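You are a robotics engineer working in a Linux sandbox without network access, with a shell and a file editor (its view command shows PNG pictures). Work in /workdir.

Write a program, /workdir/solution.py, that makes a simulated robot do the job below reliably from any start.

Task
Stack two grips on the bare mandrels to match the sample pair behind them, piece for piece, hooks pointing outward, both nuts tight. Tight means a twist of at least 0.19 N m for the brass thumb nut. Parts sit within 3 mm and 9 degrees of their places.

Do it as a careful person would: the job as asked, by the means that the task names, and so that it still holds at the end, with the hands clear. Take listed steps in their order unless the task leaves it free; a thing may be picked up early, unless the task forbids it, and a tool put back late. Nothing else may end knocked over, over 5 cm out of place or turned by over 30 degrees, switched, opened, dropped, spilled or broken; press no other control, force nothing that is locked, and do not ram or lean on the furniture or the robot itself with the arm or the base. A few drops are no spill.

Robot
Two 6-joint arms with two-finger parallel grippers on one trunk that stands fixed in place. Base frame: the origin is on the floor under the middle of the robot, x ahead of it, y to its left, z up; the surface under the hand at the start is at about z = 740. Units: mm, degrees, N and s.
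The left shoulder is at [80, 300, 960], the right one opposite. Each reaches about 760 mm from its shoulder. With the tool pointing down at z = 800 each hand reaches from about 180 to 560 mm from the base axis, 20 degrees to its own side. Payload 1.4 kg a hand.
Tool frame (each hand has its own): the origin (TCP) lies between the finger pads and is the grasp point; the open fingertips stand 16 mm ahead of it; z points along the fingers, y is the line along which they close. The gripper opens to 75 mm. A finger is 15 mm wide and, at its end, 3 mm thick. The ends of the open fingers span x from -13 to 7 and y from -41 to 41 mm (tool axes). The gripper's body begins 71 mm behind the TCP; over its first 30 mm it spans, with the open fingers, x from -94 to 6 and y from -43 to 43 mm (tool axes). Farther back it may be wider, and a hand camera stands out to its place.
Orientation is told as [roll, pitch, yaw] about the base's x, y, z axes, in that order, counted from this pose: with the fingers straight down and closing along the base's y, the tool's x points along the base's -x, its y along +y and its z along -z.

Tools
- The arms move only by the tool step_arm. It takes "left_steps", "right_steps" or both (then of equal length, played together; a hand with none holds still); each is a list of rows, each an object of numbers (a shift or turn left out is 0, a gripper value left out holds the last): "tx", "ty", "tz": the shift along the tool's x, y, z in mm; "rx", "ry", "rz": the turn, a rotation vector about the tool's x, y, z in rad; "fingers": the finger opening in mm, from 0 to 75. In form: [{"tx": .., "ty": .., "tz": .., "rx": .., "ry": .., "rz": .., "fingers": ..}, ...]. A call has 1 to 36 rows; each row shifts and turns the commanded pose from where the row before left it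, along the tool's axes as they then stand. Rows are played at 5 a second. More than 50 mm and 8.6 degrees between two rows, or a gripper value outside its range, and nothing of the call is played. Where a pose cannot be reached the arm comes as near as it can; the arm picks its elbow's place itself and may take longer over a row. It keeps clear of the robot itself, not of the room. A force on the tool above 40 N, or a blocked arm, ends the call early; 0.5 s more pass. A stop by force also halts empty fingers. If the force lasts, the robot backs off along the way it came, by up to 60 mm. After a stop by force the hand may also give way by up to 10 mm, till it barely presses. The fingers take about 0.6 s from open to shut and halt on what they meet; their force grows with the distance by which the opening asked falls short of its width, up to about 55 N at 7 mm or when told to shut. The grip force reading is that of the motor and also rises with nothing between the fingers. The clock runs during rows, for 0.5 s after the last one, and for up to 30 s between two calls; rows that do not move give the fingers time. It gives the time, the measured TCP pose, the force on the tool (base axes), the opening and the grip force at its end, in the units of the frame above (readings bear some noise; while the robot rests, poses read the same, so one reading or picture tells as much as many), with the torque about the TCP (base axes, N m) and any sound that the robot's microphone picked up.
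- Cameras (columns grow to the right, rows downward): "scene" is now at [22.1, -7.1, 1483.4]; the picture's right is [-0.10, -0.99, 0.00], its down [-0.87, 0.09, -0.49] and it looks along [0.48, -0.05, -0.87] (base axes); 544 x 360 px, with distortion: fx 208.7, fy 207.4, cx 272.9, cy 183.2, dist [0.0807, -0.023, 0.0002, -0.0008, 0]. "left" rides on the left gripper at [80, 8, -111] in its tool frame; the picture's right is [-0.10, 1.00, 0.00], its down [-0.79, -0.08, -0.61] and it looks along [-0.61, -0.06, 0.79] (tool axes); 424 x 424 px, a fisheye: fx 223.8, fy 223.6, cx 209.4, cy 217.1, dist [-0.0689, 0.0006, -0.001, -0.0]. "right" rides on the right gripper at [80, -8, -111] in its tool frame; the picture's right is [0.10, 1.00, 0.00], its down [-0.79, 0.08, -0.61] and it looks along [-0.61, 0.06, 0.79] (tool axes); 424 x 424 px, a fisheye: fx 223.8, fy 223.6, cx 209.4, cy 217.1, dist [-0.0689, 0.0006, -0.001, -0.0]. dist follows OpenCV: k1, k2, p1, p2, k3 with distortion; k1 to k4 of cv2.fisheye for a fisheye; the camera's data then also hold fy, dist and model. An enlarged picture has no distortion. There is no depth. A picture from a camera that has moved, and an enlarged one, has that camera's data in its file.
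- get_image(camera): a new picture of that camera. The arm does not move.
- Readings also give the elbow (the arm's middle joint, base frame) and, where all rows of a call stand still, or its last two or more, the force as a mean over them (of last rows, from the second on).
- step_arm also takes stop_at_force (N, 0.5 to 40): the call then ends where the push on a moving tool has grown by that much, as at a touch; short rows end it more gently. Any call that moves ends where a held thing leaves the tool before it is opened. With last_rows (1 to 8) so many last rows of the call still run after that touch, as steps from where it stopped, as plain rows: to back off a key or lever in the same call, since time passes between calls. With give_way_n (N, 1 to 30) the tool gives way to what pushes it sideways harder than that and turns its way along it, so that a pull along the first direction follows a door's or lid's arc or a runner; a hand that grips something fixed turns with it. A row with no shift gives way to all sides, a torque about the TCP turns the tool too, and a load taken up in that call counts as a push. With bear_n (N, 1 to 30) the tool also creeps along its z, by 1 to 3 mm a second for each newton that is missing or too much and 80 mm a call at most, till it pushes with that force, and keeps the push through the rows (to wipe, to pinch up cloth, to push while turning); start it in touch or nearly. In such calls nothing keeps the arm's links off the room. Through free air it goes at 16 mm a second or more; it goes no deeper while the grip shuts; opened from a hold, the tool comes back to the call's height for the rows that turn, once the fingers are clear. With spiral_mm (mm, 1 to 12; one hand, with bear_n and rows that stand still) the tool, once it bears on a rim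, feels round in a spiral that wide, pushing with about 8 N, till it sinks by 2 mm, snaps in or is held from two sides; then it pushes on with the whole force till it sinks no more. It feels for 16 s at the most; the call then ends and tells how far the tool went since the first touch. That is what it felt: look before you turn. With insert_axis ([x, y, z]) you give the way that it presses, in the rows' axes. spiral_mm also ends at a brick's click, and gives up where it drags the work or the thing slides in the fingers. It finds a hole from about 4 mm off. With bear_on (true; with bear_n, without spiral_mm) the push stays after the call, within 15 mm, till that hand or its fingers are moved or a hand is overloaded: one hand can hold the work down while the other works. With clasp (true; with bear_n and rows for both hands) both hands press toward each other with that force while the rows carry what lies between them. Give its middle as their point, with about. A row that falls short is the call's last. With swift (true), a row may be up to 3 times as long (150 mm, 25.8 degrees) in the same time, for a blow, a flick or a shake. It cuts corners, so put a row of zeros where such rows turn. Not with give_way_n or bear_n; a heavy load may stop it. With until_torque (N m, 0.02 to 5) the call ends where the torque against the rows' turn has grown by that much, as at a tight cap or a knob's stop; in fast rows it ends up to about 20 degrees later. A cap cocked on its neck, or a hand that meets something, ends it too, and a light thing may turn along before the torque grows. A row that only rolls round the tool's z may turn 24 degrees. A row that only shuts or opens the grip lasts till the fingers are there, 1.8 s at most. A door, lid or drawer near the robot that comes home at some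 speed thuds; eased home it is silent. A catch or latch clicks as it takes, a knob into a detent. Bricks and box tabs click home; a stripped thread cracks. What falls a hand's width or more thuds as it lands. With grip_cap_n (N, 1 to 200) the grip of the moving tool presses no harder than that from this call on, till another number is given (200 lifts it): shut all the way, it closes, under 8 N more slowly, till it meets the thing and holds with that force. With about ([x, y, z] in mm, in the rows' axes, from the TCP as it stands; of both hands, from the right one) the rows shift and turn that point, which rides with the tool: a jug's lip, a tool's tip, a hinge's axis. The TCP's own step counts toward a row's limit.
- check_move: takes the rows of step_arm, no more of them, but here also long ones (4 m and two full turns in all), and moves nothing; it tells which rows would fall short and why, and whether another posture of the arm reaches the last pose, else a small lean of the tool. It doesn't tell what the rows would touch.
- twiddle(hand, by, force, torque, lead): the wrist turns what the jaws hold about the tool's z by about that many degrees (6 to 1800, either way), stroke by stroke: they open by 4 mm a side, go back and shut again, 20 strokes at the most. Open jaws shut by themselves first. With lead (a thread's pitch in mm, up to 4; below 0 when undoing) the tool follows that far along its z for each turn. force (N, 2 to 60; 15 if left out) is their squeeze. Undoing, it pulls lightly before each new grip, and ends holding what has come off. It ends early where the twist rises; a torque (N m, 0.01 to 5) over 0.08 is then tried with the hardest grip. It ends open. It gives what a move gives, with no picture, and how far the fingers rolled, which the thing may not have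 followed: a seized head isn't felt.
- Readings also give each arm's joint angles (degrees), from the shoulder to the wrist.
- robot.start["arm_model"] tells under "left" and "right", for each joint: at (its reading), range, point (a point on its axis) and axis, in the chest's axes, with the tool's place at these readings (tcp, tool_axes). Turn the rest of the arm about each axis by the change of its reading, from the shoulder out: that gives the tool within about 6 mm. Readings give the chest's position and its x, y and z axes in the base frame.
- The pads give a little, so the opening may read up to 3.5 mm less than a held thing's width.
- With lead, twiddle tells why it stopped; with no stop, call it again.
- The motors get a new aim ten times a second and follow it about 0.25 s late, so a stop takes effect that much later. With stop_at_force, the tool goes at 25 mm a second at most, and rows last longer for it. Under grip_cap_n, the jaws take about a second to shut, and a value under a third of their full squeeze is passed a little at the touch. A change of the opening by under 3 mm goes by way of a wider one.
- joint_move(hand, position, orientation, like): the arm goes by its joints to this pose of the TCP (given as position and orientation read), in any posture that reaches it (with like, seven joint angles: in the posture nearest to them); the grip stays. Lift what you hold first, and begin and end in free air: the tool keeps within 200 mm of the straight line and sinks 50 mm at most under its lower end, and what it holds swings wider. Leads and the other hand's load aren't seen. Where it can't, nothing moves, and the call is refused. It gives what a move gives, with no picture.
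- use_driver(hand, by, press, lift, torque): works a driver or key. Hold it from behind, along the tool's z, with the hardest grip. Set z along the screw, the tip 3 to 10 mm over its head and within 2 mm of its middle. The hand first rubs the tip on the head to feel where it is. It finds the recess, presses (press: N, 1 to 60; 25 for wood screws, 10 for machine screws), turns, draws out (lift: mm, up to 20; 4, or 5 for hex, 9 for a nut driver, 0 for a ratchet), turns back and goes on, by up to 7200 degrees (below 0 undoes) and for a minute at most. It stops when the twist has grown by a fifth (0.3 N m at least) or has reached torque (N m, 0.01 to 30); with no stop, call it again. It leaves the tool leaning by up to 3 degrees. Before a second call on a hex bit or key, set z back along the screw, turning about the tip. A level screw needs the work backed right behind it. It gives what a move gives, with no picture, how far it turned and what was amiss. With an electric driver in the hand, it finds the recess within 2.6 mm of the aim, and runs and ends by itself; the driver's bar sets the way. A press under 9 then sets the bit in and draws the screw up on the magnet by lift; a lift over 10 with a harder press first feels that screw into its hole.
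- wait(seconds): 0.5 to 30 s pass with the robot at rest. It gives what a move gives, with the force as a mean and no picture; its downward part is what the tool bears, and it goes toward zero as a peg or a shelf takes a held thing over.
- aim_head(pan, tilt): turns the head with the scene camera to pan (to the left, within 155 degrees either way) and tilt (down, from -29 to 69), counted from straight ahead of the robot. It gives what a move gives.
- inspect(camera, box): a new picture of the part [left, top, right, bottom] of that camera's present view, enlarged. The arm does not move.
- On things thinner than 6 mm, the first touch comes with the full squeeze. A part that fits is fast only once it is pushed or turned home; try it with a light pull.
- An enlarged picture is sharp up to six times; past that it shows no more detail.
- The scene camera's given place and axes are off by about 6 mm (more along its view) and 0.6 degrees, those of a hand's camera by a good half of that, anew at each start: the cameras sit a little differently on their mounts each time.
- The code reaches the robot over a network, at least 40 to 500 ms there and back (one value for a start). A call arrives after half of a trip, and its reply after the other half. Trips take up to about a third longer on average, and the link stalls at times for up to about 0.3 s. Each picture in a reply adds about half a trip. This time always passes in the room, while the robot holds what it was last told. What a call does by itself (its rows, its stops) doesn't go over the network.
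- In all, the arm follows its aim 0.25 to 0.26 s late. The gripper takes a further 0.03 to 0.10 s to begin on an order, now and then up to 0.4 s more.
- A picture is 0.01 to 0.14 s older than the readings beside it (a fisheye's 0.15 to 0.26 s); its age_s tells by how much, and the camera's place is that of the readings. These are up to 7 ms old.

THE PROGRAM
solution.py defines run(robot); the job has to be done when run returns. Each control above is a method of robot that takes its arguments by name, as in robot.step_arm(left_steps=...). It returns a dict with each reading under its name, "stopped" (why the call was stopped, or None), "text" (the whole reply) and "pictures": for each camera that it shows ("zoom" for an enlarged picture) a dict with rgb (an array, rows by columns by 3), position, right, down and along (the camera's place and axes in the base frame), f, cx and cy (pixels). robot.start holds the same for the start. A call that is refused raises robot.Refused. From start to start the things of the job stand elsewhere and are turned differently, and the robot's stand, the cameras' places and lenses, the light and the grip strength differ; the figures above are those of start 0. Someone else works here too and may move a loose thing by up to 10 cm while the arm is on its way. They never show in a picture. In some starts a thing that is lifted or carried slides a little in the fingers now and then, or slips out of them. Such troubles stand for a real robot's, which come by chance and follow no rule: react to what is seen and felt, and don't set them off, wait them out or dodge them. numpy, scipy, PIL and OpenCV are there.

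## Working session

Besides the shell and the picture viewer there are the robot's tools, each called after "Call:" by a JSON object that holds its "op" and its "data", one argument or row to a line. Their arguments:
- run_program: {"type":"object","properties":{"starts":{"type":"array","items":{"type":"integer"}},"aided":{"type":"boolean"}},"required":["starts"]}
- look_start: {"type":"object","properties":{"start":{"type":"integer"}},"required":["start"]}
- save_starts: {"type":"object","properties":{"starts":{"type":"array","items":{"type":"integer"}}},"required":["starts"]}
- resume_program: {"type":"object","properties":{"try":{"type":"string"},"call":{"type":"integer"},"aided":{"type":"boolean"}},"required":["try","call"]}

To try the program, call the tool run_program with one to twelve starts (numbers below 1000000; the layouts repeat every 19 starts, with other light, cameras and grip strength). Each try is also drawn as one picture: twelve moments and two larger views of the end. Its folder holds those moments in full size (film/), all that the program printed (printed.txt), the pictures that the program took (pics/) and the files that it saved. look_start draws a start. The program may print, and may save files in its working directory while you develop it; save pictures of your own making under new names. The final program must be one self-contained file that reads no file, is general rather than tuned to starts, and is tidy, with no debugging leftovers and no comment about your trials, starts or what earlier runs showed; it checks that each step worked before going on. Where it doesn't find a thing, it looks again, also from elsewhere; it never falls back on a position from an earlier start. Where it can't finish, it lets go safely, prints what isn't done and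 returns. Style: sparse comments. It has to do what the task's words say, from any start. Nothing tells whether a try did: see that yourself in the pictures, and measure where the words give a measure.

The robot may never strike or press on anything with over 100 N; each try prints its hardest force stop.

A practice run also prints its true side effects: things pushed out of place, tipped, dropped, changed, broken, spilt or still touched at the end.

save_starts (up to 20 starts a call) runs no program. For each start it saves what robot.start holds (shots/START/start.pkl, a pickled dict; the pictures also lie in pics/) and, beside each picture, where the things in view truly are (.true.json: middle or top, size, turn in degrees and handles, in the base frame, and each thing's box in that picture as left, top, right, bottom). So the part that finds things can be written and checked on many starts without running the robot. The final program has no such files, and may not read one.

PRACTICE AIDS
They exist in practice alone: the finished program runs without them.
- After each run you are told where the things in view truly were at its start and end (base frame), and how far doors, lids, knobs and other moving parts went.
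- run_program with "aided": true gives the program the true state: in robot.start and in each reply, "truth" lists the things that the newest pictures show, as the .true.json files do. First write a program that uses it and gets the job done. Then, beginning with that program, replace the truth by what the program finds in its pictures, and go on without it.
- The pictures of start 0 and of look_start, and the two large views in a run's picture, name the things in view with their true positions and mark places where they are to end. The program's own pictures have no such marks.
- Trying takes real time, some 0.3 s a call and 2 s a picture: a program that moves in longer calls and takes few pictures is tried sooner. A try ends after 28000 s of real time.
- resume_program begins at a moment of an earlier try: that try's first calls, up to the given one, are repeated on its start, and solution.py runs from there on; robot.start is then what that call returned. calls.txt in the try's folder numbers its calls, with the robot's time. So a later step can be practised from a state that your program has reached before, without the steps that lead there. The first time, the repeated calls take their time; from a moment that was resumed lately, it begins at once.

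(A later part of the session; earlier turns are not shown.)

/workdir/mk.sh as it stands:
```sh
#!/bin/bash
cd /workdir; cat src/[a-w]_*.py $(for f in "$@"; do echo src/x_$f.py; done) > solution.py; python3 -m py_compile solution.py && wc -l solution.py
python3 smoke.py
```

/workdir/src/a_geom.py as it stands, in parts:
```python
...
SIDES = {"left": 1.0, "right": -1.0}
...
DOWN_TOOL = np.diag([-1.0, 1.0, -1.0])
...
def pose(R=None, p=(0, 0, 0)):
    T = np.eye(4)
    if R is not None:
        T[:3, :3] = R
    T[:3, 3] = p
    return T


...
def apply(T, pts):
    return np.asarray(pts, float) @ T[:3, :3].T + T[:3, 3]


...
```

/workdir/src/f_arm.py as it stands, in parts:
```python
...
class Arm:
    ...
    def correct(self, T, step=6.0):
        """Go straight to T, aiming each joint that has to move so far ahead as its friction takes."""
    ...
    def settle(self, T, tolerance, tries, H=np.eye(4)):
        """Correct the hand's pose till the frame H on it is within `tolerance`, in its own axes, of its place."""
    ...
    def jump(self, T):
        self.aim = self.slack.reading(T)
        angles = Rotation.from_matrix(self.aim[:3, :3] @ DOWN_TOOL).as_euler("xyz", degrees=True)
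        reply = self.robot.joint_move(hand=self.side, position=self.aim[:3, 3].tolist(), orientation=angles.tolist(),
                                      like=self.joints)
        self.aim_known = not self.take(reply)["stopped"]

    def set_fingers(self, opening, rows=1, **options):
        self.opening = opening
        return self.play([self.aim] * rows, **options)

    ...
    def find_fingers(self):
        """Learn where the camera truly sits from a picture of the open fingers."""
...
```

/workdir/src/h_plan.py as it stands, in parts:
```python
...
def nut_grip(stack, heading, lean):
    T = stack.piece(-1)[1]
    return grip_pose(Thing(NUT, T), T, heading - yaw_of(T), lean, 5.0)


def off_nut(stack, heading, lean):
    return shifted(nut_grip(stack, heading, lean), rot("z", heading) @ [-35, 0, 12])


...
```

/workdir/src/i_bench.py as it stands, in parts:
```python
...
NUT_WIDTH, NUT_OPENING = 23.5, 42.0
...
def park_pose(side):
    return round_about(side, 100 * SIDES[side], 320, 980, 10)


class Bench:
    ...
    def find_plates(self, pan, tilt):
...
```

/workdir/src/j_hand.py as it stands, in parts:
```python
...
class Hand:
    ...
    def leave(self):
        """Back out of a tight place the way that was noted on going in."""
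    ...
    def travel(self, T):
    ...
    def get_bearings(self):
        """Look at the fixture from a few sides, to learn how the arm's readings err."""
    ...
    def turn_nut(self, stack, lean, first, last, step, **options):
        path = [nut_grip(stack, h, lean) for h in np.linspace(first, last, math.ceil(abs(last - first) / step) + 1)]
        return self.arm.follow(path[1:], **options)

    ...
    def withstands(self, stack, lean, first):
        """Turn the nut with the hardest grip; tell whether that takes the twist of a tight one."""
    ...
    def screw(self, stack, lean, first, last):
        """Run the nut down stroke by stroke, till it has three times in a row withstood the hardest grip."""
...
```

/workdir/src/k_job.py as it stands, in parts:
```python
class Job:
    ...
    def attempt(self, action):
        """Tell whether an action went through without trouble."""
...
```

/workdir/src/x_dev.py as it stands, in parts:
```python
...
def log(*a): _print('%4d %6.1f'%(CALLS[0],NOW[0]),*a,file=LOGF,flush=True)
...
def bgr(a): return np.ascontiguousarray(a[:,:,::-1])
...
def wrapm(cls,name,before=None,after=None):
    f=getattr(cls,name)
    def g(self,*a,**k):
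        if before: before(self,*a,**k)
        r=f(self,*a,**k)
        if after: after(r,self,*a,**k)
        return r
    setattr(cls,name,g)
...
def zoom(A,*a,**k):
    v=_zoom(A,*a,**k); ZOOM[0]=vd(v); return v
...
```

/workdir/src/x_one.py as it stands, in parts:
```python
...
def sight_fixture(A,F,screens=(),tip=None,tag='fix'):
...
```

```bash
cd /workdir; cat src/x_retw3.py; cat src/x_retw2.py; sed -n '/SCREW left left/,$p' runs/050_start111/log.txt | cut -c1-135
```

```text
def _run(robot):
    robot.step_arm(left_steps=[dict(tz=-12,fingers=0)]*4)
    r=robot.step_arm(left_steps=[dict(fingers=75)]*3,right_steps=[dict(fingers=75)]*3)
    robot.start=dict(r,pictures={s:robot.get_image(camera=s)['pictures'][s] for s in SIDES})
    job=Job(robot); B=job.bench; h=job.hands['left']; arm=h.arm
    arm.find_fingers()
    robot.step_arm(left_steps=[dict(tz=-12,fingers=75)]*4)
    for hand in job.hands.values():
        hand.arm.jump(park_pose(hand.side)); hand.parked=True
    B.find_plates(0,58)
    B.stacks[0].count=4; B.stacks[1].count=8; S=B.stacks[1]; S.nut_gap=0.0
    def tr(tag):
        robot.get_image(camera='left'); log('TRUE',tag,[(t['name'][:10],t['centre'],t['yaw'],t['tilt']) for t in TRUTH[0] if t['centre'][2]>860 and abs(t['centre'][1]-35)<15])
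    def look(tag):
        arm.opening=OPEN
        h.travel(pose(tool_axes(-35,80),apply(S.foot,[0,0,170])+rot('z',-35)@[-25,0,0]))
        B.sight_fixture(arm)
        for k,z in enumerate((128,96,56,16)): cv2.imwrite('%s%d.png'%(tag,k),bgr(arm.zoom(apply(S.foot,[0,0,z]),22).rgb.astype(np.uint8)))
    h.get_bearings()
    lean,first,last=35,35,-95; middle=-30
    arm.opening=NUT_OPENING
    h.travel(off_nut(S,middle,lean)); B.sight_fixture(arm); h.way_out=[off_nut(S,middle,lean)]
    arm.correct(nut_grip(S,middle,lean)); h.turn_nut(S,lean,middle,first,8)
    keys=set(LAST[0])
    wrapm(Arm,'take',after=lambda r,*a:[log('KEY',k,r[k]) for k in set(r)-keys if 'mean' not in k])
    for k,gap in enumerate((0,-1.5,-3,-4.5,-6,-8,1,1)):
        S.nut_gap=gap
        h.take_nut(S,lean,first,200); tr('gripped %s'%gap)
        cv2.imwrite('g%d.png'%k,bgr(arm.zoom(apply(S.foot,[0,0,132]),26).rgb.astype(np.uint8)))
        for a in range(first,first-18,-6):
            h.turn_nut(S,lean,a,a-6,7)
        tr('turned')
        h.turn_back(S,lean,first)

def _run(robot):
    robot.step_arm(left_steps=[dict(tz=-12,fingers=0)]*4)
    r=robot.step_arm(left_steps=[dict(fingers=75)]*3,right_steps=[dict(fingers=75)]*3)
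    robot.start=dict(r,pictures={s:robot.get_image(camera=s)['pictures'][s] for s in SIDES})
    job=Job(robot); B=job.bench; h=job.hands['left']; arm=h.arm
    arm.find_fingers()
    robot.step_arm(left_steps=[dict(tz=-12,fingers=75)]*4)
    for hand in job.hands.values():
        hand.arm.jump(park_pose(hand.side)); hand.parked=True
    B.find_plates(0,58)
    B.stacks[0].count=4; B.stacks[1].count=8; S=B.stacks[1]; S.nut_gap=0.0
    def tr(tag):
        robot.get_image(camera='left'); log('TRUE',tag,[(t['name'][:10],t['centre'],t['yaw'],t['tilt']) for t in TRUTH[0] if t['centre'][2]>860 and abs(t['centre'][1]-35)<15])
    def look(tag):
        arm.opening=OPEN
        h.travel(pose(tool_axes(-35,80),apply(S.foot,[0,0,170])+rot('z',-35)@[-25,0,0]))
        B.sight_fixture(arm)
        for k,z in enumerate((128,96,56,16)): cv2.imwrite('%s%d.png'%(tag,k),bgr(arm.zoom(apply(S.foot,[0,0,z]),22).rgb.astype(np.uint8)))
    h.get_bearings()
    job.attempt(lambda:look('a'))
    lean,first,last=35,35,-95; middle=-30
    arm.opening=NUT_OPENING
    h.travel(off_nut(S,middle,lean)); B.sight_fixture(arm); h.way_out=[off_nut(S,middle,lean)]
    arm.correct(nut_grip(S,middle,lean)); h.turn_nut(S,lean,middle,first,8)
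    tr('before')
    S.nut_gap=2.0
    h.take_nut(S,lean,first,200); tr('gripped')
    for a in range(first,first-36,-6):
        h.turn_nut(S,lean,a,a-6,7); tr('turned')
    h.turn_back(S,lean,first); tr('back')
    for _ in range(2):
        h.stroke(S,lean,first,last); tr('stroke')
    h.turn_nut(S,lean,first,middle,8); h.leave()
    job.attempt(lambda:look('b'))
 758 1265.8 SCREW left left (20, 55, -90)
 759 1270.2       play l 11 T [456.3 177.5 926.4] lag [0.4 0.2 2.2] [-0.2 -0.1 -0.2] F [0.9 0.2 2.4] Mz -0.05 w 42.0 Q 18.13 25.43 85.9
 760 1270.2    fixture True 0.58 (first 0.58 n1) off [-0.2  0.3 -0.4  0.3 -0.1 -0.1] ['d0217']
 761 1273.0       play l 7 T [488.9 166.8 912.3] lag [-0.1  0.1  1.9] [-0.2 -0.1 -0.1] F [-4.4  1.3 -0.4] Mz 0.01 w 42.0 Q 18.31 34.25 
 761 1273.0       corr [-0.4  0.   0.1]
 762 1275.6       play l 10 T [490.8 162.  913.4] lag [-0.2  0.2  1.1] [-0.1 -0.1  0.1] F [-5.6  2.5 -2.5] Mz -0.07 w 42.0 Q 20.45 42.5
 763 1277.0       play l 1 T [491.1 161.9 912. ] lag [ 0.1  0.  -0.3] [-0.1 -0.1  0.2] F [-3.1  2.  -0.3] Mz -0.03 w 23.4 Q 20.46 42.71
 764 1281.8       play l 21 T [493.6 171.3 911. ] lag [ 0.2  1.5 -1.1] [ 0.8 -0.1  0.5] F [-6.2  0.8  0.5] Mz 0.07 w 23.4 Q 16.08 42.33
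 765 1284.1       play l 1 T [493.5 171.  911.2] lag [ 0.1  1.2 -0.9] [ 0.8 -0.1  0.5] F [-0.5  0.1 -0.5] Mz -0.01 w 41.5 Q 16.12 42.32
 766 1288.5       play l 19 T [491.9 162.4 913. ] lag [1.  0.6 1.1] [-0.1 -0.2 -0.2] F [ 5.7 -2.3  0.5] Mz -0.10 w 41.5 Q 20.38 42.64 6
 766 1288.5    stroke False gap 5.60
 767 1290.0       play l 1 T [491.6 162.6 909.8] lag [ 0.7  0.7 -2.1] [-0.  0. -0.] F [-2.3  1.6  0. ] Mz -0.02 w 23.7 Q 20.36 42.84 61
 768 1294.8       play l 21 T [493.6 171.2 909. ] lag [ 0.   1.4 -2.7] [0.5 0.1 0. ] F [-7.6  1.6 -0.4] Mz 0.08 w 23.7 Q 15.96 42.50 61
 769 1295.8       play l 1 T [493.5 170.8 909.3] lag [ 0.   1.  -2.4] [ 0.5 -0.   0. ] F [ 0.7 -1.2 -1.2] Mz 0.02 w 41.7 Q 16.02 42.41 
 770 1300.5       play l 19 T [492.3 162.6 913.7] lag [1.2 0.8 2.2] [-0.2 -0.1 -0.1] F [ 7.  -3.3  2. ] Mz 0.01 w 41.7 Q 20.28 42.89 60
 770 1300.5    stroke False gap 5.20
 771 1301.3       play l 1 T [491.4 162.  912.8] lag [1.  0.7 0.8] [-0.2  0.2 -0. ] F [ 1.3 -1.1  2. ] Mz -0.01 w 41.7 Q 20.47 42.78 60
 771 1301.3       corr [0.5 0.2 1.3]
 772 1302.8       play l 1 T [491.  162.2 911.8] lag [ 0.6  0.8 -0.2] [ 0.1  0.3 -0.1] F [0.6 0.  0.3] Mz -0.04 w 23.1 Q 20.56 42.83 60
 773 1307.6       play l 21 T [493.8 171.8 911. ] lag [ 0.3  2.1 -0.3] [ 0.6 -0.  -0.3] F [-6.9  1.   0.1] Mz 0.10 w 23.1 Q 15.93 42.48
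 774 1308.6       play l 1 T [494.4 170.7 913. ] lag [0.9 1.  1.6] [ 0.3 -0.  -0.1] F [ 5.2 -1.5  1.6] Mz 0.01 w 41.5 Q 15.94 42.58 60.
 775 1313.0       play l 19 T [492.  162.1 912.3] lag [1.  0.2 1.3] [-0.2 -0.  -0. ] F [ 5.7 -1.7  1.1] Mz -0.04 w 41.5 Q 20.36 42.91 6
 775 1313.0    stroke False gap 4.79
 776 1314.6       play l 1 T [490.8 161.9 910. ] lag [-0.2  0.  -1. ] [-0.1  0.1 -0.1] F [-2.1  0.9  0.1] Mz 0.00 w 23.9 Q 20.45 42.83 
 777 1319.5       play l 21 T [493.2 170.7 909.3] lag [-0.2  0.9 -1.6] [ 1.   0.  -0.1] F [-10.9   1.2   0.8] Mz 0.11 w 23.9 Q 16.21 42
 778 1320.9       play l 1 T [493.6 171.5 909.2] lag [ 0.1  1.7 -1.7] [1.1 0.  0. ] F [-0.2 -0.6 -0.4] Mz 0.02 w 42.0 Q 16.14 42.71 61.
 779 1325.3       play l 19 T [491.8 162.1 912.2] lag [0.7 0.3 1.5] [-0.1  0.1  0. ] F [-7.7  4.  -1.8] Mz -0.08 w 42.0 Q 20.38 43.06 6
 779 1325.3    stroke False gap 4.39
 780 1327.2       play l 1 T [491.7 162.9 910.9] lag [0.7 1.  0.2] [0.1 0.1 0.2] F [-2.2  1.1  0.6] Mz 0.00 w 23.6 Q 20.38 43.08 60.41 
 781 1332.0       play l 21 T [493.9 171.  910. ] lag [ 0.4  1.3 -0.5] [0.5 0.  0.3] F [-5.9  0.9 -0.3] Mz 0.08 w 23.6 Q 15.98 42.55 61
 782 1333.0       play l 1 T [493.9 170.8 910.2] lag [ 0.4  1.1 -0.3] [ 0.5 -0.1  0.4] F [-1.6 -0.6 -0.2] Mz 0.01 w 41.9 Q 16.01 42.44 
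 783 1337.5       play l 19 T [491.5 162.2 911.3] lag [0.5 0.3 1.1] [-0.1  0.1 -0. ] F [-9.7  4.5 -2.7] Mz 0.01 w 41.9 Q 20.38 42.88 60
 783 1337.5    stroke False gap 3.99
 784 1339.1       play l 1 T [491.6 162.5 911.7] lag [0.6 0.6 1.5] [ 0.1 -0.1  0.1] F [ 2.5 -1.2  1.5] Mz 0.03 w 23.8 Q 20.45 42.83 60.
 785 1344.0       play l 21 T [493.4 170.3 910.7] lag [-0.   0.5  0.6] [ 0.6 -0.2  0.3] F [-9.8  2.6 -0.1] Mz 0.15 w 23.8 Q 16.15 42.18
 786 1345.0       play l 1 T [493.6 170.3 911.9] lag [0.2 0.5 1.7] [ 0.4 -0.2  0.1] F [-2.   0.1 -0.5] Mz 0.02 w 42.5 Q 16.07 42.19 61.
 787 1349.4       play l 19 T [490.5 162.3 910.6] lag [-0.5  0.4  0.7] [ 0.1  0.  -0.1] F [-8.4  4.8 -2.8] Mz -0.06 w 42.5 Q 20.49 42.6
 787 1349.4    stroke False gap 3.59
 788 1350.8       play l 1 T [491.3 162.4 910.5] lag [0.3 0.5 0.6] [ 0.2 -0.   0.1] F [ 0.5 -0.3  0.9] Mz 0.01 w 23.3 Q 20.48 42.88 60.
 789 1355.6       play l 21 T [493.6 171.3 909.9] lag [0.1 1.5 0.1] [ 0.5 -0.2  0.6] F [-1.6  0.9 -0.1] Mz 0.03 w 23.3 Q 15.97 42.20 62
 790 1356.7       play l 1 T [493.8 170.9 910. ] lag [0.2 1.1 0.3] [0.6 0.  0.1] F [-2.9  1.3 -0.2] Mz 0.03 w 41.6 Q 16.03 42.60 61.50 
 791 1361.1       play l 19 T [491.4 163.1 912.4] lag [0.4 1.2 3. ] [-0.2 -0.2 -0.1] F [-2.8  1.  -1.6] Mz -0.06 w 41.6 Q 20.30 42.48 6
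 791 1361.1    stroke False gap 3.19
 792 1361.9       play l 1 T [491.3 161.5 908.1] lag [1.1 1.1 2.7] [0.  0.2 0.1] F [-9.4  4.5 -3.4] Mz 0.07 w 41.6 Q 20.52 43.59 60.13 
 792 1361.9       corr [ 0.4 -0.4 -1.3]
 793 1363.5       play l 1 T [490.8 161.2 908.5] lag [0.6 0.8 3.1] [0.2 0.1 0.1] F [0.8 0.4 0.8] Mz 0.02 w 23.9 Q 20.65 43.45 60.30 73.
 794 1368.4       play l 21 T [493.9 172.4 907.8] lag [ 0.4  2.6 -1.5] [ 1.1 -0.   0.2] F [-7.9  2.  -0.9] Mz 0.07 w 23.8 Q 16.03 42.60
 795 1370.4       play l 1 T [493.6 171.5 907.7] lag [ 0.2  1.7 -1.6] [ 1.2 -0.1  0.1] F [-1.   0.2 -0.6] Mz 0.01 w 41.2 Q 16.20 42.54 
 796 1375.0       play l 19 T [492.7 164.2 910.4] lag [1.6 2.3 1.3] [ 0.  -0.1  0.3] F [ 6.9 -3.6  3.1] Mz 0.03 w 41.2 Q 20.17 42.97 60
 796 1375.0    stroke False gap 2.78
 797 1375.8       play l 1 T [490.6 160.8 907.9] lag [ 0.7  1.2 -1.7] [0.2 0.3 0.1] F [-4.9  2.9 -1.6] Mz 0.02 w 41.2 Q 20.67 42.94 61.
 797 1375.8       corr [-0.4 -1.  -1.2]
 798 1377.3       play l 1 T [489.7 160.1 908.3] lag [-0.2  0.5 -1.2] [0.2 0.4 0.2] F [-3.6  1.6 -0.1] Mz 0.03 w 24.0 Q 20.80 42.93 61.
 799 1382.1       play l 21 T [493.5 172.8 907.5] lag [-0.1  3.1 -1.3] [1.4 0.1 0.1] F [-6.4  1.7  0.2] Mz 0.06 w 24.0 Q 16.10 42.69 61
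 800 1384.0       play l 1 T [493.7 173.  907.7] lag [ 0.1  3.3 -1.1] [1.5 0.1 0.1] F [-1.2  0.6  0.7] Mz 0.00 w 41.6 Q 16.10 42.77 61.
 801 1388.4       play l 19 T [491.5 163.6 910.7] lag [0.4 1.8 2.1] [-0.1  0.1  0.1] F [ 2.8 -1.6  1.3] Mz -0.08 w 41.6 Q 20.23 42.84 6
 801 1388.4    stroke False gap 2.38
 802 1389.2       play l 1 T [490.9 161.6 910.1] lag [0.3 0.8 3.8] [-0.   0.2  0. ] F [-0.4  0.7 -0.3] Mz -0.06 w 41.6 Q 20.61 43.03 60
 802 1389.2       corr [-0.1 -0.3  1.5]
 803 1390.6       play l 1 T [490.9 161.5 908.2] lag [0.3 0.7 1.9] [0.2 0.  0.2] F [ 1.6 -1.5  1.7] Mz -0.02 w 23.7 Q 20.73 43.02 61.14
 804 1395.4       play l 21 T [493.6 172.  907.4] lag [ 0.1  2.3 -1.1] [ 0.8 -0.   0.4] F [-5.3  2.1 -0.3] Mz 0.00 w 23.7 Q 15.98 42.43
 805 1396.4       play l 1 T [494.7 171.1 909.2] lag [1.1 1.4 0.7] [0.8 0.1 0.3] F [-1.4  0.5 -1.3] Mz 0.00 w 41.6 Q 16.04 42.89 61.18 
 806 1401.1       play l 19 T [491.  162.8 910.8] lag [0.  1.  2.5] [ 0.1 -0.1  0. ] F [ 7.6 -2.9  2.1] Mz -0.09 w 41.6 Q 20.45 42.73 6
 806 1401.1    stroke False gap 1.98
 807 1401.9       play l 1 T [489.9 161.9 906.4] lag [-1.   1.2  0.2] [0.2 0.2 0.1] F [-5.5  2.2 -1.3] Mz 0.00 w 41.6 Q 20.46 42.77 61.
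 807 1401.9       corr [-1.1  0.1 -1.9]
 808 1403.5       play l 1 T [490.5 161.4 907.9] lag [-0.4  0.7  1.7] [0.2 0.1 0. ] F [ 1.5 -0.6  0.8] Mz 0.00 w 23.6 Q 20.49 42.86 61.
 809 1408.3       play l 21 T [493.5 170.7 907.3] lag [-0.   1.  -0.8] [ 1.2 -0.   0.1] F [ 6.  -0.4 -0.1] Mz 0.07 w 23.5 Q 16.29 42.69
 810 1410.2       play l 1 T [493.4 171.1 907. ] lag [-0.1  1.4 -1.1] [ 1.3 -0.   0.3] F [-0.3 -0.7 -0.8] Mz 0.02 w 41.4 Q 16.28 42.64 
 811 1414.6       play l 19 T [492.4 162.9 909.1] lag [1.4 1.1 1.2] [-0.2 -0.2  0.3] F [ 3.2 -1.6  1.8] Mz -0.06 w 41.4 Q 20.28 42.86 6
 811 1414.6    stroke False gap 1.58
 812 1416.0       play l 1 T [491.7 162.8 908. ] lag [0.7 1.  0.1] [0.2 0.2 0.2] F [ 1.9 -0.9  1.2] Mz 0.02 w 23.4 Q 20.40 43.22 60.83 
 813 1420.9       play l 21 T [493.7 170.8 907. ] lag [ 0.2  1.  -0.7] [ 0.6 -0.2  0.2] F [-5.7  0.7  0.4] Mz 0.06 w 23.4 Q 16.06 42.38
 814 1421.9       play l 1 T [494.7 169.9 908.7] lag [1.2 0.1 0.9] [ 0.5 -0.2  0.3] F [-1.8  0.  -0.8] Mz 0.05 w 41.4 Q 16.10 42.66 61.
 815 1426.3       play l 19 T [491.1 161.6 908.5] lag [ 0.1 -0.2  1. ] [ 0.1  0.2 -0.1] F [-8.3  3.8 -2.5] Mz -0.09 w 41.4 Q 20.52 43.0
 815 1426.3    stroke False gap 1.17
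 816 1427.7       play l 1 T [490.8 161.6 908.2] lag [-0.2 -0.2  0.8] [ 0.3  0.3 -0. ] F [ 0.1 -0.3  0.6] Mz -0.01 w 23.9 Q 20.59 43.30
 817 1432.5       play l 21 T [493.8 172.  907.9] lag [0.3 2.3 0.6] [ 1.  -0.2  0.5] F [ 3.  -0.9  1.2] Mz 0.05 w 23.9 Q 16.07 42.31 62
 818 1433.6       play l 1 T [493.9 171.  908.5] lag [0.4 1.3 1.2] [ 0.6 -0.   0.3] F [-2.5 -0.1 -0.5] Mz 0.04 w 41.5 Q 16.02 42.50 62.
 819 1438.0       play l 19 T [491.9 162.  909.2] lag [0.9 0.2 2.1] [ 0.  -0.3 -0.1] F [ 5.2 -2.4  1.9] Mz -0.06 w 41.5 Q 20.48 42.70 6
 819 1438.0    stroke False gap 0.77
 820 1439.0       play l 1 T [490.3 162.8 905.2] lag [0.8 0.4 2.4] [ 0.2 -0.   0.3] F [ 6.6 -2.6  1.6] Mz -0.02 w 41.5 Q 20.49 43.45 61
 820 1439.0       corr [-0.7  1.  -1.8]
 821 1440.4       play l 1 T [491.4 163.  903.1] lag [1.9 0.5 0.3] [ 0.  -0.1  0.2] F [-2.4  1.6  0.6] Mz 0.01 w 23.7 Q 20.39 43.64 61.
 822 1445.2       play l 21 T [493.7 171.3 902.8] lag [ 0.2  1.6 -4. ] [1.4 0.4 0.3] F [-9.9  2.6 -3.5] Mz 0.13 w 23.6 Q 16.23 43.22 62
 823 1446.7       play l 1 T [493.5 170.6 902.7] lag [-0.   0.9 -4.1] [1.4 0.4 0.3] F [-0.7 -0.6 -0.1] Mz -0.03 w 41.8 Q 16.32 43.21 62
 824 1451.1       play l 19 T [490.9 163.1 907.9] lag [-0.1  1.3  1.2] [0.  0.1 0.1] F [-9.4  5.8 -3.1] Mz -0.10 w 41.8 Q 20.34 42.74 6
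 824 1451.1    stroke False gap 0.37
 825 1452.5       play l 1 T [491.2 162.7 908.2] lag [0.2 0.9 1.5] [0.2 0.2 0.1] F [-2.2  1.1 -0.4] Mz -0.03 w 23.5 Q 20.43 43.07 61.04
 826 1457.5       play l 21 T [493.  169.2 907.2] lag [-0.5 -0.5  0.6] [0.8 0.3 0.5] F [-10.6   1.8  -0.5] Mz 0.14 w 23.5 Q 16.30 42.77
 827 1458.9       play l 1 T [493.5 170.5 907.6] lag [0.  0.8 1. ] [0.8 0.2 0.8] F [-0.2 -0.5 -0.3] Mz 0.03 w 41.5 Q 16.14 42.66 61.94 
 828 1463.3       play l 19 T [490.9 162.7 908.3] lag [-0.   0.9  2. ] [ 0.2  0.  -0. ] F [-9.3  4.7 -2.5] Mz -0.08 w 41.5 Q 20.47 42.8
 828 1463.3    stroke False gap 0.00
 829 1464.2       play l 1 T [490.5 162.8 906.3] lag [-0.3  2.   2.1] [0.5 0.3 0. ] F [-2.5  1.6 -0.5] Mz -0.03 w 41.5 Q 20.43 43.10 61
 829 1464.2       corr [-0.5  1.  -0. ]
 830 1465.6       play l 1 T [491.1 161.8 903.9] lag [ 0.3  0.9 -0.3] [0.1 0.1 0.2] F [0.5 0.2 1. ] Mz -0.05 w 23.9 Q 20.43 43.02 62.07
 831 1469.3    !! None stopped in row 7 (left hand): the torque grew by the amount asked; the commanded pose is now the measured one
 831 1469.3       play l 21 T [489.9 165.7 904. ] lag [0. 0. 0.] [0. 0. 0.] F [-1.8  1.2 -0.1] Mz -0.05 w 23.9 Q 19.62 36.82 73.04 55.6
 832 1470.3       play l 1 T [489.9 165.5 904. ] lag [ 0.  -0.2  0. ] [ 0.   0.  -0.2] F [-0.4 -0.5 -0.4] Mz 0.00 w 41.7 Q 19.64 36.82 
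 834 1472.7       play l 5 T [491.6 162.5 908.3] lag [0.6 0.7 2. ] [-0.1 -0.  -0.2] F [-6.5  3.  -2.3] Mz -0.04 w 41.7 Q 20.37 42.81 61
 834 1472.7    stroke True gap 0.00
 835 1473.6       play l 1 T [491.2 162.7 905.6] lag [0.9 1.6 1.3] [-0.1  0.   0. ] F [ 0.3 -0.6 -0.1] Mz -0.03 w 41.7 Q 20.34 42.81 62
 835 1473.6       corr [ 0.2  0.8 -0.7]
 836 1474.6       play l 1 T [491.5 162.3 905.6] lag [1.2 1.3 1.3] [-0.2 -0.   0.1] F [ 0.1  0.3 -0.5] Mz -0.03 w 23.5 Q 20.36 42.83 62
 837 1475.4       play l 1 T [491.1 162.6 905.5] lag [ 0.5  0.5 -0.7] [-0.  -0.4  2.1] F [-3.9  1.5 -1.7] Mz 0.30 w 23.5 Q 20.41 41.63 
 838 1476.6       play l 1 T [490.9 162.7 905.3] lag [ 0.6  0.3 -0.9] [-0.1 -0.2  2.9] F [-5.   1.9 -1.8] Mz 0.33 w 23.5 Q 20.26 40.82 
 839 1477.4       play l 1 T [490.4 162.9 905.5] lag [ 0.4  0.1 -0.8] [-0.3 -0.2  3.2] F [-1.7  0.6  0.5] Mz 0.38 w 23.5 Q 20.15 39.58 
 840 1478.2       play l 1 T [490.2 163.3 906. ] lag [ 0.5  0.2 -0.2] [-0.2 -0.5  3.5] F [ 9.5 -5.2  2.4] Mz 0.67 w 23.5 Q 20.08 38.45 
 841 1479.1       play l 1 T [490.1 163.5 905.5] lag [ 0.7 -0.  -0.6] [-0.2 -0.3  4.2] F [-5.2  0.2 -0.7] Mz 0.74 w 23.5 Q 19.92 37.82 
 842 1479.9       play l 1 T [490.4 164.3 905.9] lag [ 1.2  0.3 -0.3] [-0.3 -0.5  4.8] F [ 3.2 -3.7  0. ] Mz 0.71 w 23.5 Q 19.69 36.85 
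 843 1480.9       play l 1 T [488.5 164.6 904.6] lag [-0.7  0.6 -1.6] [ 0.2 -0.   1. ] F [-0.9  0.   1. ] Mz 0.09 w 41.4 Q 19.79 36.55 
 844 1482.5       play l 4 T [490.6 162.2 907.3] lag [-0.4  0.4  1. ] [-0.3 -0.2 -0.3] F [-3.9  1.7 -1.4] Mz -0.06 w 41.4 Q 20.39 42.24
 844 1482.5    TWIST True
 845 1483.5       play l 1 T [491.5 162.8 907.2] lag [0.5 1.  0.9] [-0.3 -0.2  0.1] F [-3.8  2.8  0.3] Mz -0.07 w 23.4 Q 20.29 42.49 62
 846 1484.3       play l 1 T [490.7 162.1 907.8] lag [0.1 0.1 1.6] [-0.4 -0.4  2.3] F [ 1.5 -0.3  1.4] Mz 0.24 w 23.5 Q 20.35 41.47 63.
 847 1485.4       play l 1 T [491.7 164.9 907.8] lag [1.4 2.5 1.6] [-0.3 -0.7  3.2] F [ 8.3 -4.3  3.2] Mz 0.72 w 23.2 Q 20.01 40.19 66.
 848 1486.2       play l 1 T [491.1 163.4 907.8] lag [1.2 0.8 1.6] [-0.3 -0.9  4.4] F [ 6.9 -5.6  3.8] Mz 0.69 w 23.2 Q 20.15 39.18 67.
 849 1487.0       play l 1 T [490.7 164.9 907.5] lag [1.1 1.8 1.2] [-0.5 -0.7  4.2] F [-0.6 -1.6 -0.1] Mz 0.77 w 23.6 Q 19.78 38.04 70.
 850 1487.8       play l 1 T [491.5 165.3 907.9] lag [2.  1.8 1.6] [-0.4 -1.   3.3] F [ 5.9 -3.5  2.7] Mz 0.63 w 23.6 Q 19.64 36.95 71.
 851 1488.6       play l 1 T [491.6 164.5 907.7] lag [2.4 0.6 1.4] [-0.3 -0.9  4. ] F [ 3.  -3.   3.2] Mz 0.61 w 23.6 Q 19.64 36.52 72.
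 852 1489.6       play l 1 T [490.3 165.5 906.8] lag [1.  1.5 0.5] [ 0.1 -0.2  1.2] F [0.1 0.2 0.8] Mz 0.09 w 42.5 Q 19.59 36.62 72.73 
 853 1491.5       play l 4 T [491.7 161.1 908.8] lag [ 0.7 -0.7  2.5] [-0.2 -0.3 -0.1] F [ 5.1 -1.3 -0.3] Mz -0.05 w 42.5 Q 20.51 42.67
 853 1491.5    TWIST True
 854 1492.4       play l 1 T [491.5 162.1 904.1] lag [ 1.1 -0.1  2. ] [-0.3 -0.4 -0.2] F [-2.1  0.8  0.2] Mz 0.00 w 42.5 Q 20.40 42.88 
 854 1492.4       corr [ 0.5  0.2 -2.2]
 855 1493.2       play l 1 T [491.  162.1 904.4] lag [ 0.8 -0.   0. ] [-0.6 -0.2  0. ] F [-1.3  0.6 -1.4] Mz -0.03 w 42.5 Q 20.43 42.87
 855 1493.2       corr [ 0.   0.2 -1.9]
 856 1494.3       play l 1 T [491.1 162.3 904.6] lag [0.9 0.2 0.2] [-0.4 -0.2 -0. ] F [-3.3  1.4 -0.3] Mz -0.03 w 23.4 Q 20.45 42.95 62
 857 1495.1       play l 1 T [491.4 163.1 904.7] lag [ 0.8  1.  -1.5] [ 0.1 -0.3  2.4] F [ 4.2 -2.8  2.2] Mz 0.30 w 23.3 Q 20.36 41.95 
 858 1495.9       play l 1 T [490.6 162.6 905.4] lag [ 0.3  0.2 -0.9] [ 0.1 -0.1  2.7] F [ 8.9 -5.6  2.8] Mz 0.48 w 23.6 Q 20.35 40.88 
 859 1496.7       play l 1 T [491.2 163.6 904.6] lag [ 1.2  0.8 -1.6] [-0.1 -0.2  4.1] F [ 1.2 -1.5  1.7] Mz 0.67 w 23.5 Q 20.11 40.04 
 860 1497.5       play l 1 T [491.2 163.9 904.9] lag [ 1.6  0.8 -1.3] [-0.3 -0.3  4.4] F [ 5.3 -2.1  2.6] Mz 0.69 w 23.4 Q 19.91 38.92 
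 861 1498.4       play l 1 T [491.9 165.1 904.8] lag [ 2.4  1.6 -1.4] [-0.1 -0.7  3.7] F [ 3.9 -2.9 -0.3] Mz 0.52 w 23.6 Q 19.75 37.67 
 862 1499.2       play l 1 T [490.9 164.9 904.9] lag [ 1.6  0.9 -1.4] [-0.1 -0.5  3.8] F [ 4.7 -3.2  0.3] Mz 0.57 w 23.8 Q 19.63 36.95 
 863 1500.2       play l 1 T [490.1 166.1 904.6] lag [ 0.7  2.1 -1.6] [0.6 0.2 1. ] F [ 2.7 -2.   0.1] Mz 0.08 w 42.6 Q 19.65 37.16 72.
 864 1502.0       play l 5 T [491.4 162.3 907.1] lag [0.4 0.5 0.8] [-0.3 -0.2 -0.3] F [-4.5  2.  -0.6] Mz -0.04 w 42.6 Q 20.35 42.44 62
 864 1502.0    TWIST True
 865 1504.6       play l 10 T [488.7 166.6 905.3] lag [-0.6 -0.2 -0.8] [0.4 0.2 0.2] F [-4.3  0.3 -1. ] Mz 0.05 w 42.6 Q 18.43 34.55 76
 866 1506.5       play l 6 T [455.5 176.9 921.8] lag [-0.5 -0.4 -2.4] [0.3 0.4 0.2] F [ 3.4 -1.4  0.6] Mz 0.00 w 42.6 Q 18.48 26.01 86.
 867 1507.5       play l 2 T [455.5 176.9 921.6] lag [-0.5 -0.4 -2.6] [0.3 0.4 0.2] F [ 2.5  0.  -0.8] Mz 0.00 w 42.6 Q 18.48 26.02 86.
 867 1507.5    let go None
 868 1508.7       play l 2 T [455.  177.2 921.7] lag [-1.  -0.1 -2.5] [0.  0.3 0.2] F [ 2.2 -0.9 -0.3] Mz 0.02 w 60.2 Q 18.39 25.69 86.
 869 1514.8       play l 27 T [  5.9 614.  980.5] lag [ 1.5 -1.2  0.5] [-0.2  0.3 -0.1] F [ 1.3 -4.3 -3.8] Mz 0.01 w 60.2 Q -98.54 6.77
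 870 1514.8 LOOKS RIGHT True
 871 1514.8 LOOKS RIGHT True
 871 1514.8 END real 1718 [(9, True), (8, True)]
```

```bash
cd /workdir; cat > src/x_ring.py <<'E'
def _run(robot):
    r=robot.step_arm(left_steps=[dict(tz=-10,fingers=75)]*4,right_steps=[dict(fingers=75)]*4)
    robot.start=dict(r,pictures={s:robot.get_image(camera=s)['pictures'][s] for s in SIDES})
    job=Job(robot); B=job.bench; h=job.hands['left']; arm=h.arm
    for hand in job.hands.values():
        hand.arm.jump(park_pose(hand.side)); hand.parked=True
    arm.jump(pose(DOWN_TOOL,[310,300,1030]))
    log('FINGERS',arm.find_fingers())
    arm.jump(park_pose('left'))
    B.find_plates(0,58)
    B.stacks[0].count=9; B.stacks[1].count=8; S=B.stacks[0]; S.nut_gap=6.0; B.stacks[1].nut_gap=0.0
    def tr(tag):
        robot.get_image(camera='left'); log('TRUE',tag,[(t['name'][:10],t['centre'],t['yaw'],t['tilt']) for t in TRUTH[0] if t['centre'][2]>850 and abs(t['centre'][1]-161)<20 and t['centre'][0]<600])
    h.get_bearings()
    lean,first,last=20,55,-90; middle=-20
    arm.opening=56
    h.travel(off_nut(S,middle,lean)); B.sight_fixture(arm); h.way_out=[off_nut(S,middle,lean)]
    arm.correct(nut_grip(S,middle,lean)); h.turn_nut(S,lean,middle,0,8)
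    tr('before')
    S.nut_gap=-10.5
    G=nut_grip(S,0,lean); arm.correct(G); arm.settle(G,(1,1,1),5)
    arm.set_fingers(0,grip_cap_n=200); tr('gripped')
    cv2.imwrite('g0.png',bgr(arm.zoom(apply(S.foot,[0,0,126]),30).rgb.astype(np.uint8)))
    at_=0
    for a in (-5,-10,-15,-20,-25,-10,0,10,15,20,25,10,0):
        h.turn_nut(S,lean,at_,a,7); at_=a; tr('turned %d'%a)
    arm.set_fingers(56); tr('open')
    S.nut_gap=6.0
    arm.correct(nut_grip(S,0,lean)); h.turn_nut(S,lean,0,middle,8); h.leave()
    wrapm(Hand,'stroke',after=lambda r,*a:tr('stroke'))
    wrapm(Hand,'withstands',after=lambda r,*a:tr('withstands'))
    job.attempt(lambda:h.screw(S,lean,first,last))
    arm.opening=NUT_OPENING
    h.travel(off_nut(S,middle,lean)); h.way_out=[off_nut(S,middle,lean)]
    arm.correct(nut_grip(S,middle,lean)); h.turn_nut(S,lean,middle,first,8)
    for gap in (-1.5,-3,-4.5,-6):
        S.nut_gap=gap; log('GAP',gap)
        job.attempt(lambda:h.withstands(S,lean,first))
E
./mk.sh run dev ring go
```

```text
2460 solution.py
undefined: set()
unknown attrs: set()
smoke ok
   0    0.0 /tmp/smoke
```

Call:
{"op": "resume_program", "data": {
  "try": "050_start111",
  "call": 758,
  "aided": true
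}}

```text
start 111: the program ran to its end; ended at 1266 s after 0 calls; force stops 0; side effects: none; picture: runs/051_start111/film.png
truly, at the start (base frame, mm): brass ferrule middle [542.0, 451.0, 748.0], turned -128.0 degrees; black horn ring middle [417.0, 194.0, 744.0], turned 139.0 degrees; white bone ring middle [618.0, 24.0, 744.0], turned 108.0 degrees; dark grip block middle [388.0, -39.0, 760.0], turned 38.0 degrees; white bone ring middle [602.0, -265.0, 744.0], turned 146.0 degrees; black horn ring middle [400.0, 285.0, 744.0], turned -35.0 degrees; dark hooked pommel middle [376.0, 553.0, 756.0], turned 178.0 degrees; brass end ring middle [493.0, -148.0, 744.0], turned -161.0 degrees; steel ferrule middle [413.0, 106.0, 748.0], turned 108.0 degrees; red resin ring middle [512.0, -68.0, 744.0], turned -101.0 degrees; pale grip block middle [334.0, 355.0, 754.0], turned 143.0 degrees; black horn ring middle [346.0, 104.0, 744.0], turned 44.0 degrees; pale grip block middle [546.0, 283.0, 754.0], turned -173.0 degrees; red resin ring middle [307.0, -91.0, 744.0], turned -39.0 degrees; pale hooked pommel middle [489.0, 360.0, 756.0], turned -89.0 degrees; brass thumb nut middle [382.0, -282.0, 746.0], turned -97.0 degrees
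truly, at the end (base frame, mm): brass ferrule middle [495.0, 160.0, 764.0], turned 90.0 degrees; black horn ring middle [495.0, 160.0, 839.0], turned 90.0 degrees; white bone ring middle [495.0, 160.0, 832.0], turned 91.0 degrees; dark grip block middle [495.0, 160.0, 808.0], turned -90.0 degrees; white bone ring middle [495.0, 160.0, 784.0], turned -89.0 degrees; black horn ring middle [495.0, 160.0, 776.0], turned -89.0 degrees; dark hooked pommel middle [495.0, 172.0, 859.0], turned 90.0 degrees; brass end ring middle [495.0, 161.0, 879.0], turned -90.0 degrees; steel ferrule middle [495.0, 40.0, 764.0], turned 90.0 degrees; red resin ring middle [495.0, 40.0, 776.0], turned -91.0 degrees; pale grip block middle [495.0, 40.0, 830.0], turned 89.0 degrees; black horn ring middle [495.0, 40.0, 812.0], turned 90.0 degrees; pale grip block middle [495.0, 40.0, 794.0], turned 90.0 degrees; red resin ring middle [495.0, 40.0, 848.0], turned -90.0 degrees; pale hooked pommel middle [495.0, 27.0, 868.0], turned -91.0 degrees; brass thumb nut middle [495.0, 40.0, 890.0], turned -136.0 degrees
```

```bash
cd /workdir; cat runs/051_start111/log.txt | cut -c1-250
```

```text
   0    0.0 /workdir/runs/051_start111
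   0    0.0 CRASH Traceback (most recent call last):
  File "solution.py", line 2458, in run
    try: _run(robot)
         ~~~~^^^^^^^
  File "solution.py", line 2292, in run
    job = Job(robot)
  File "solution.py", line 2331, in g
    r=f(self,*a,**k)
  File "solution.py", line 2122, in __init__
    self.hands = {side: Hand(robot, side, self.bench) for side in SIDES}
                        ~~~~^^^^^^^^^^^^^^^^^^^^^^^^^
  File "solution.py", line 1799, in __init__
    self.arm, self.side, self.bench = Arm(robot, side), side, bench
                                      ~~~^^^^^^^^^^^^^
  File "solution.py", line 987, in __init__
    start = robot.start["pictures"][side]
            ~~~~~~~~~~~~~~~~~~~~~~~^^^^^^
KeyError: 'left'

   0    0.0 END real 1381 []
```

```bash
cd /workdir; ./mk.sh run dev go ring; tail -45 solution.py | head -14
```

```text
2460 solution.py
undefined: set()
unknown attrs: set()
smoke ok
   0    0.0 /tmp/smoke


_run=run
def run(robot):
    robot=Proxy(robot); log(os.getcwd())
    try: _run(robot)
    except Exception: log('CRASH',traceback.format_exc())
    log('END real %.0f'%(time.time()-T0),[(s.count,s.tight) for s in JOB[0].bench.stacks])
def _run(robot):
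    r=robot.step_arm(left_steps=[dict(tz=-10,fingers=75)]*4,right_steps=[dict(fingers=75)]*4)
    robot.start=dict(r,pictures={s:robot.get_image(camera=s)['pictures'][s] for s in SIDES})
    job=Job(robot); B=job.bench; h=job.hands['left']; arm=h.arm
    for hand in job.hands.values():
        hand.arm.jump(park_pose(hand.side)); hand.parked=True
    arm.jump(pose(DOWN_TOOL,[310,300,1030]))
```

Call:
{"op": "resume_program", "data": {
  "try": "050_start111",
  "call": 758,
  "aided": true
}}

```text
start 111: the program ran to its end; ended at 1277 s after 11 calls; force stops 0; side effects: none; picture: runs/052_start111/film.png
truly, at the start (base frame, mm): brass ferrule middle [542.0, 451.0, 748.0], turned -128.0 degrees; black horn ring middle [417.0, 194.0, 744.0], turned 139.0 degrees; white bone ring middle [618.0, 24.0, 744.0], turned 108.0 degrees; dark grip block middle [388.0, -39.0, 760.0], turned 38.0 degrees; white bone ring middle [602.0, -265.0, 744.0], turned 146.0 degrees; black horn ring middle [400.0, 285.0, 744.0], turned -35.0 degrees; dark hooked pommel middle [376.0, 553.0, 756.0], turned 178.0 degrees; brass end ring middle [493.0, -148.0, 744.0], turned -161.0 degrees; steel ferrule middle [413.0, 106.0, 748.0], turned 108.0 degrees; red resin ring middle [512.0, -68.0, 744.0], turned -101.0 degrees; pale grip block middle [334.0, 355.0, 754.0], turned 143.0 degrees; black horn ring middle [346.0, 104.0, 744.0], turned 44.0 degrees; pale grip block middle [546.0, 283.0, 754.0], turned -173.0 degrees; red resin ring middle [307.0, -91.0, 744.0], turned -39.0 degrees; pale hooked pommel middle [489.0, 360.0, 756.0], turned -89.0 degrees; brass thumb nut middle [382.0, -282.0, 746.0], turned -97.0 degrees
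truly, at the end (base frame, mm): brass ferrule middle [495.0, 160.0, 764.0], turned 90.0 degrees; black horn ring middle [495.0, 160.0, 839.0], turned 90.0 degrees; white bone ring middle [495.0, 160.0, 832.0], turned 91.0 degrees; dark grip block middle [495.0, 160.0, 808.0], turned -90.0 degrees; white bone ring middle [495.0, 160.0, 784.0], turned -89.0 degrees; black horn ring middle [495.0, 160.0, 776.0], turned -89.0 degrees; dark hooked pommel middle [495.0, 172.0, 859.0], turned 90.0 degrees; brass end ring middle [495.0, 161.0, 879.0], turned -90.0 degrees; steel ferrule middle [495.0, 40.0, 764.0], turned 90.0 degrees; red resin ring middle [495.0, 40.0, 776.0], turned -91.0 degrees; pale grip block middle [495.0, 40.0, 830.0], turned 89.0 degrees; black horn ring middle [495.0, 40.0, 812.0], turned 90.0 degrees; pale grip block middle [495.0, 40.0, 794.0], turned 90.0 degrees; red resin ring middle [495.0, 40.0, 848.0], turned -90.0 degrees; pale hooked pommel middle [495.0, 27.0, 868.0], turned -91.0 degrees; brass thumb nut middle [495.0, 40.0, 890.0], turned -136.0 degrees
```

```bash
cd /workdir; cat runs/052_start111/log.txt | grep -v -E "corr|play l (19|21|1) .* w 4[12]" | cut -c1-250 | sed 's/ Q .*//' | head -170
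```

```text
   0    0.0 /workdir/runs/052_start111
   7 1272.6 FINGERS True
  11 1276.0 CRASH Traceback (most recent call last):
  File "solution.py", line 2420, in run
    try: _run(robot)
         ~~~~^^^^^^^
  File "solution.py", line 2433, in _run
    B.stacks[0].count=9; B.stacks[1].count=8; S=B.stacks[0]; S.nut_gap=6.0; B.stacks[1].nut_gap=0.0
    ~~~~~~~~^^^
IndexError: list index out of range

  11 1276.0 END real 13 []
```

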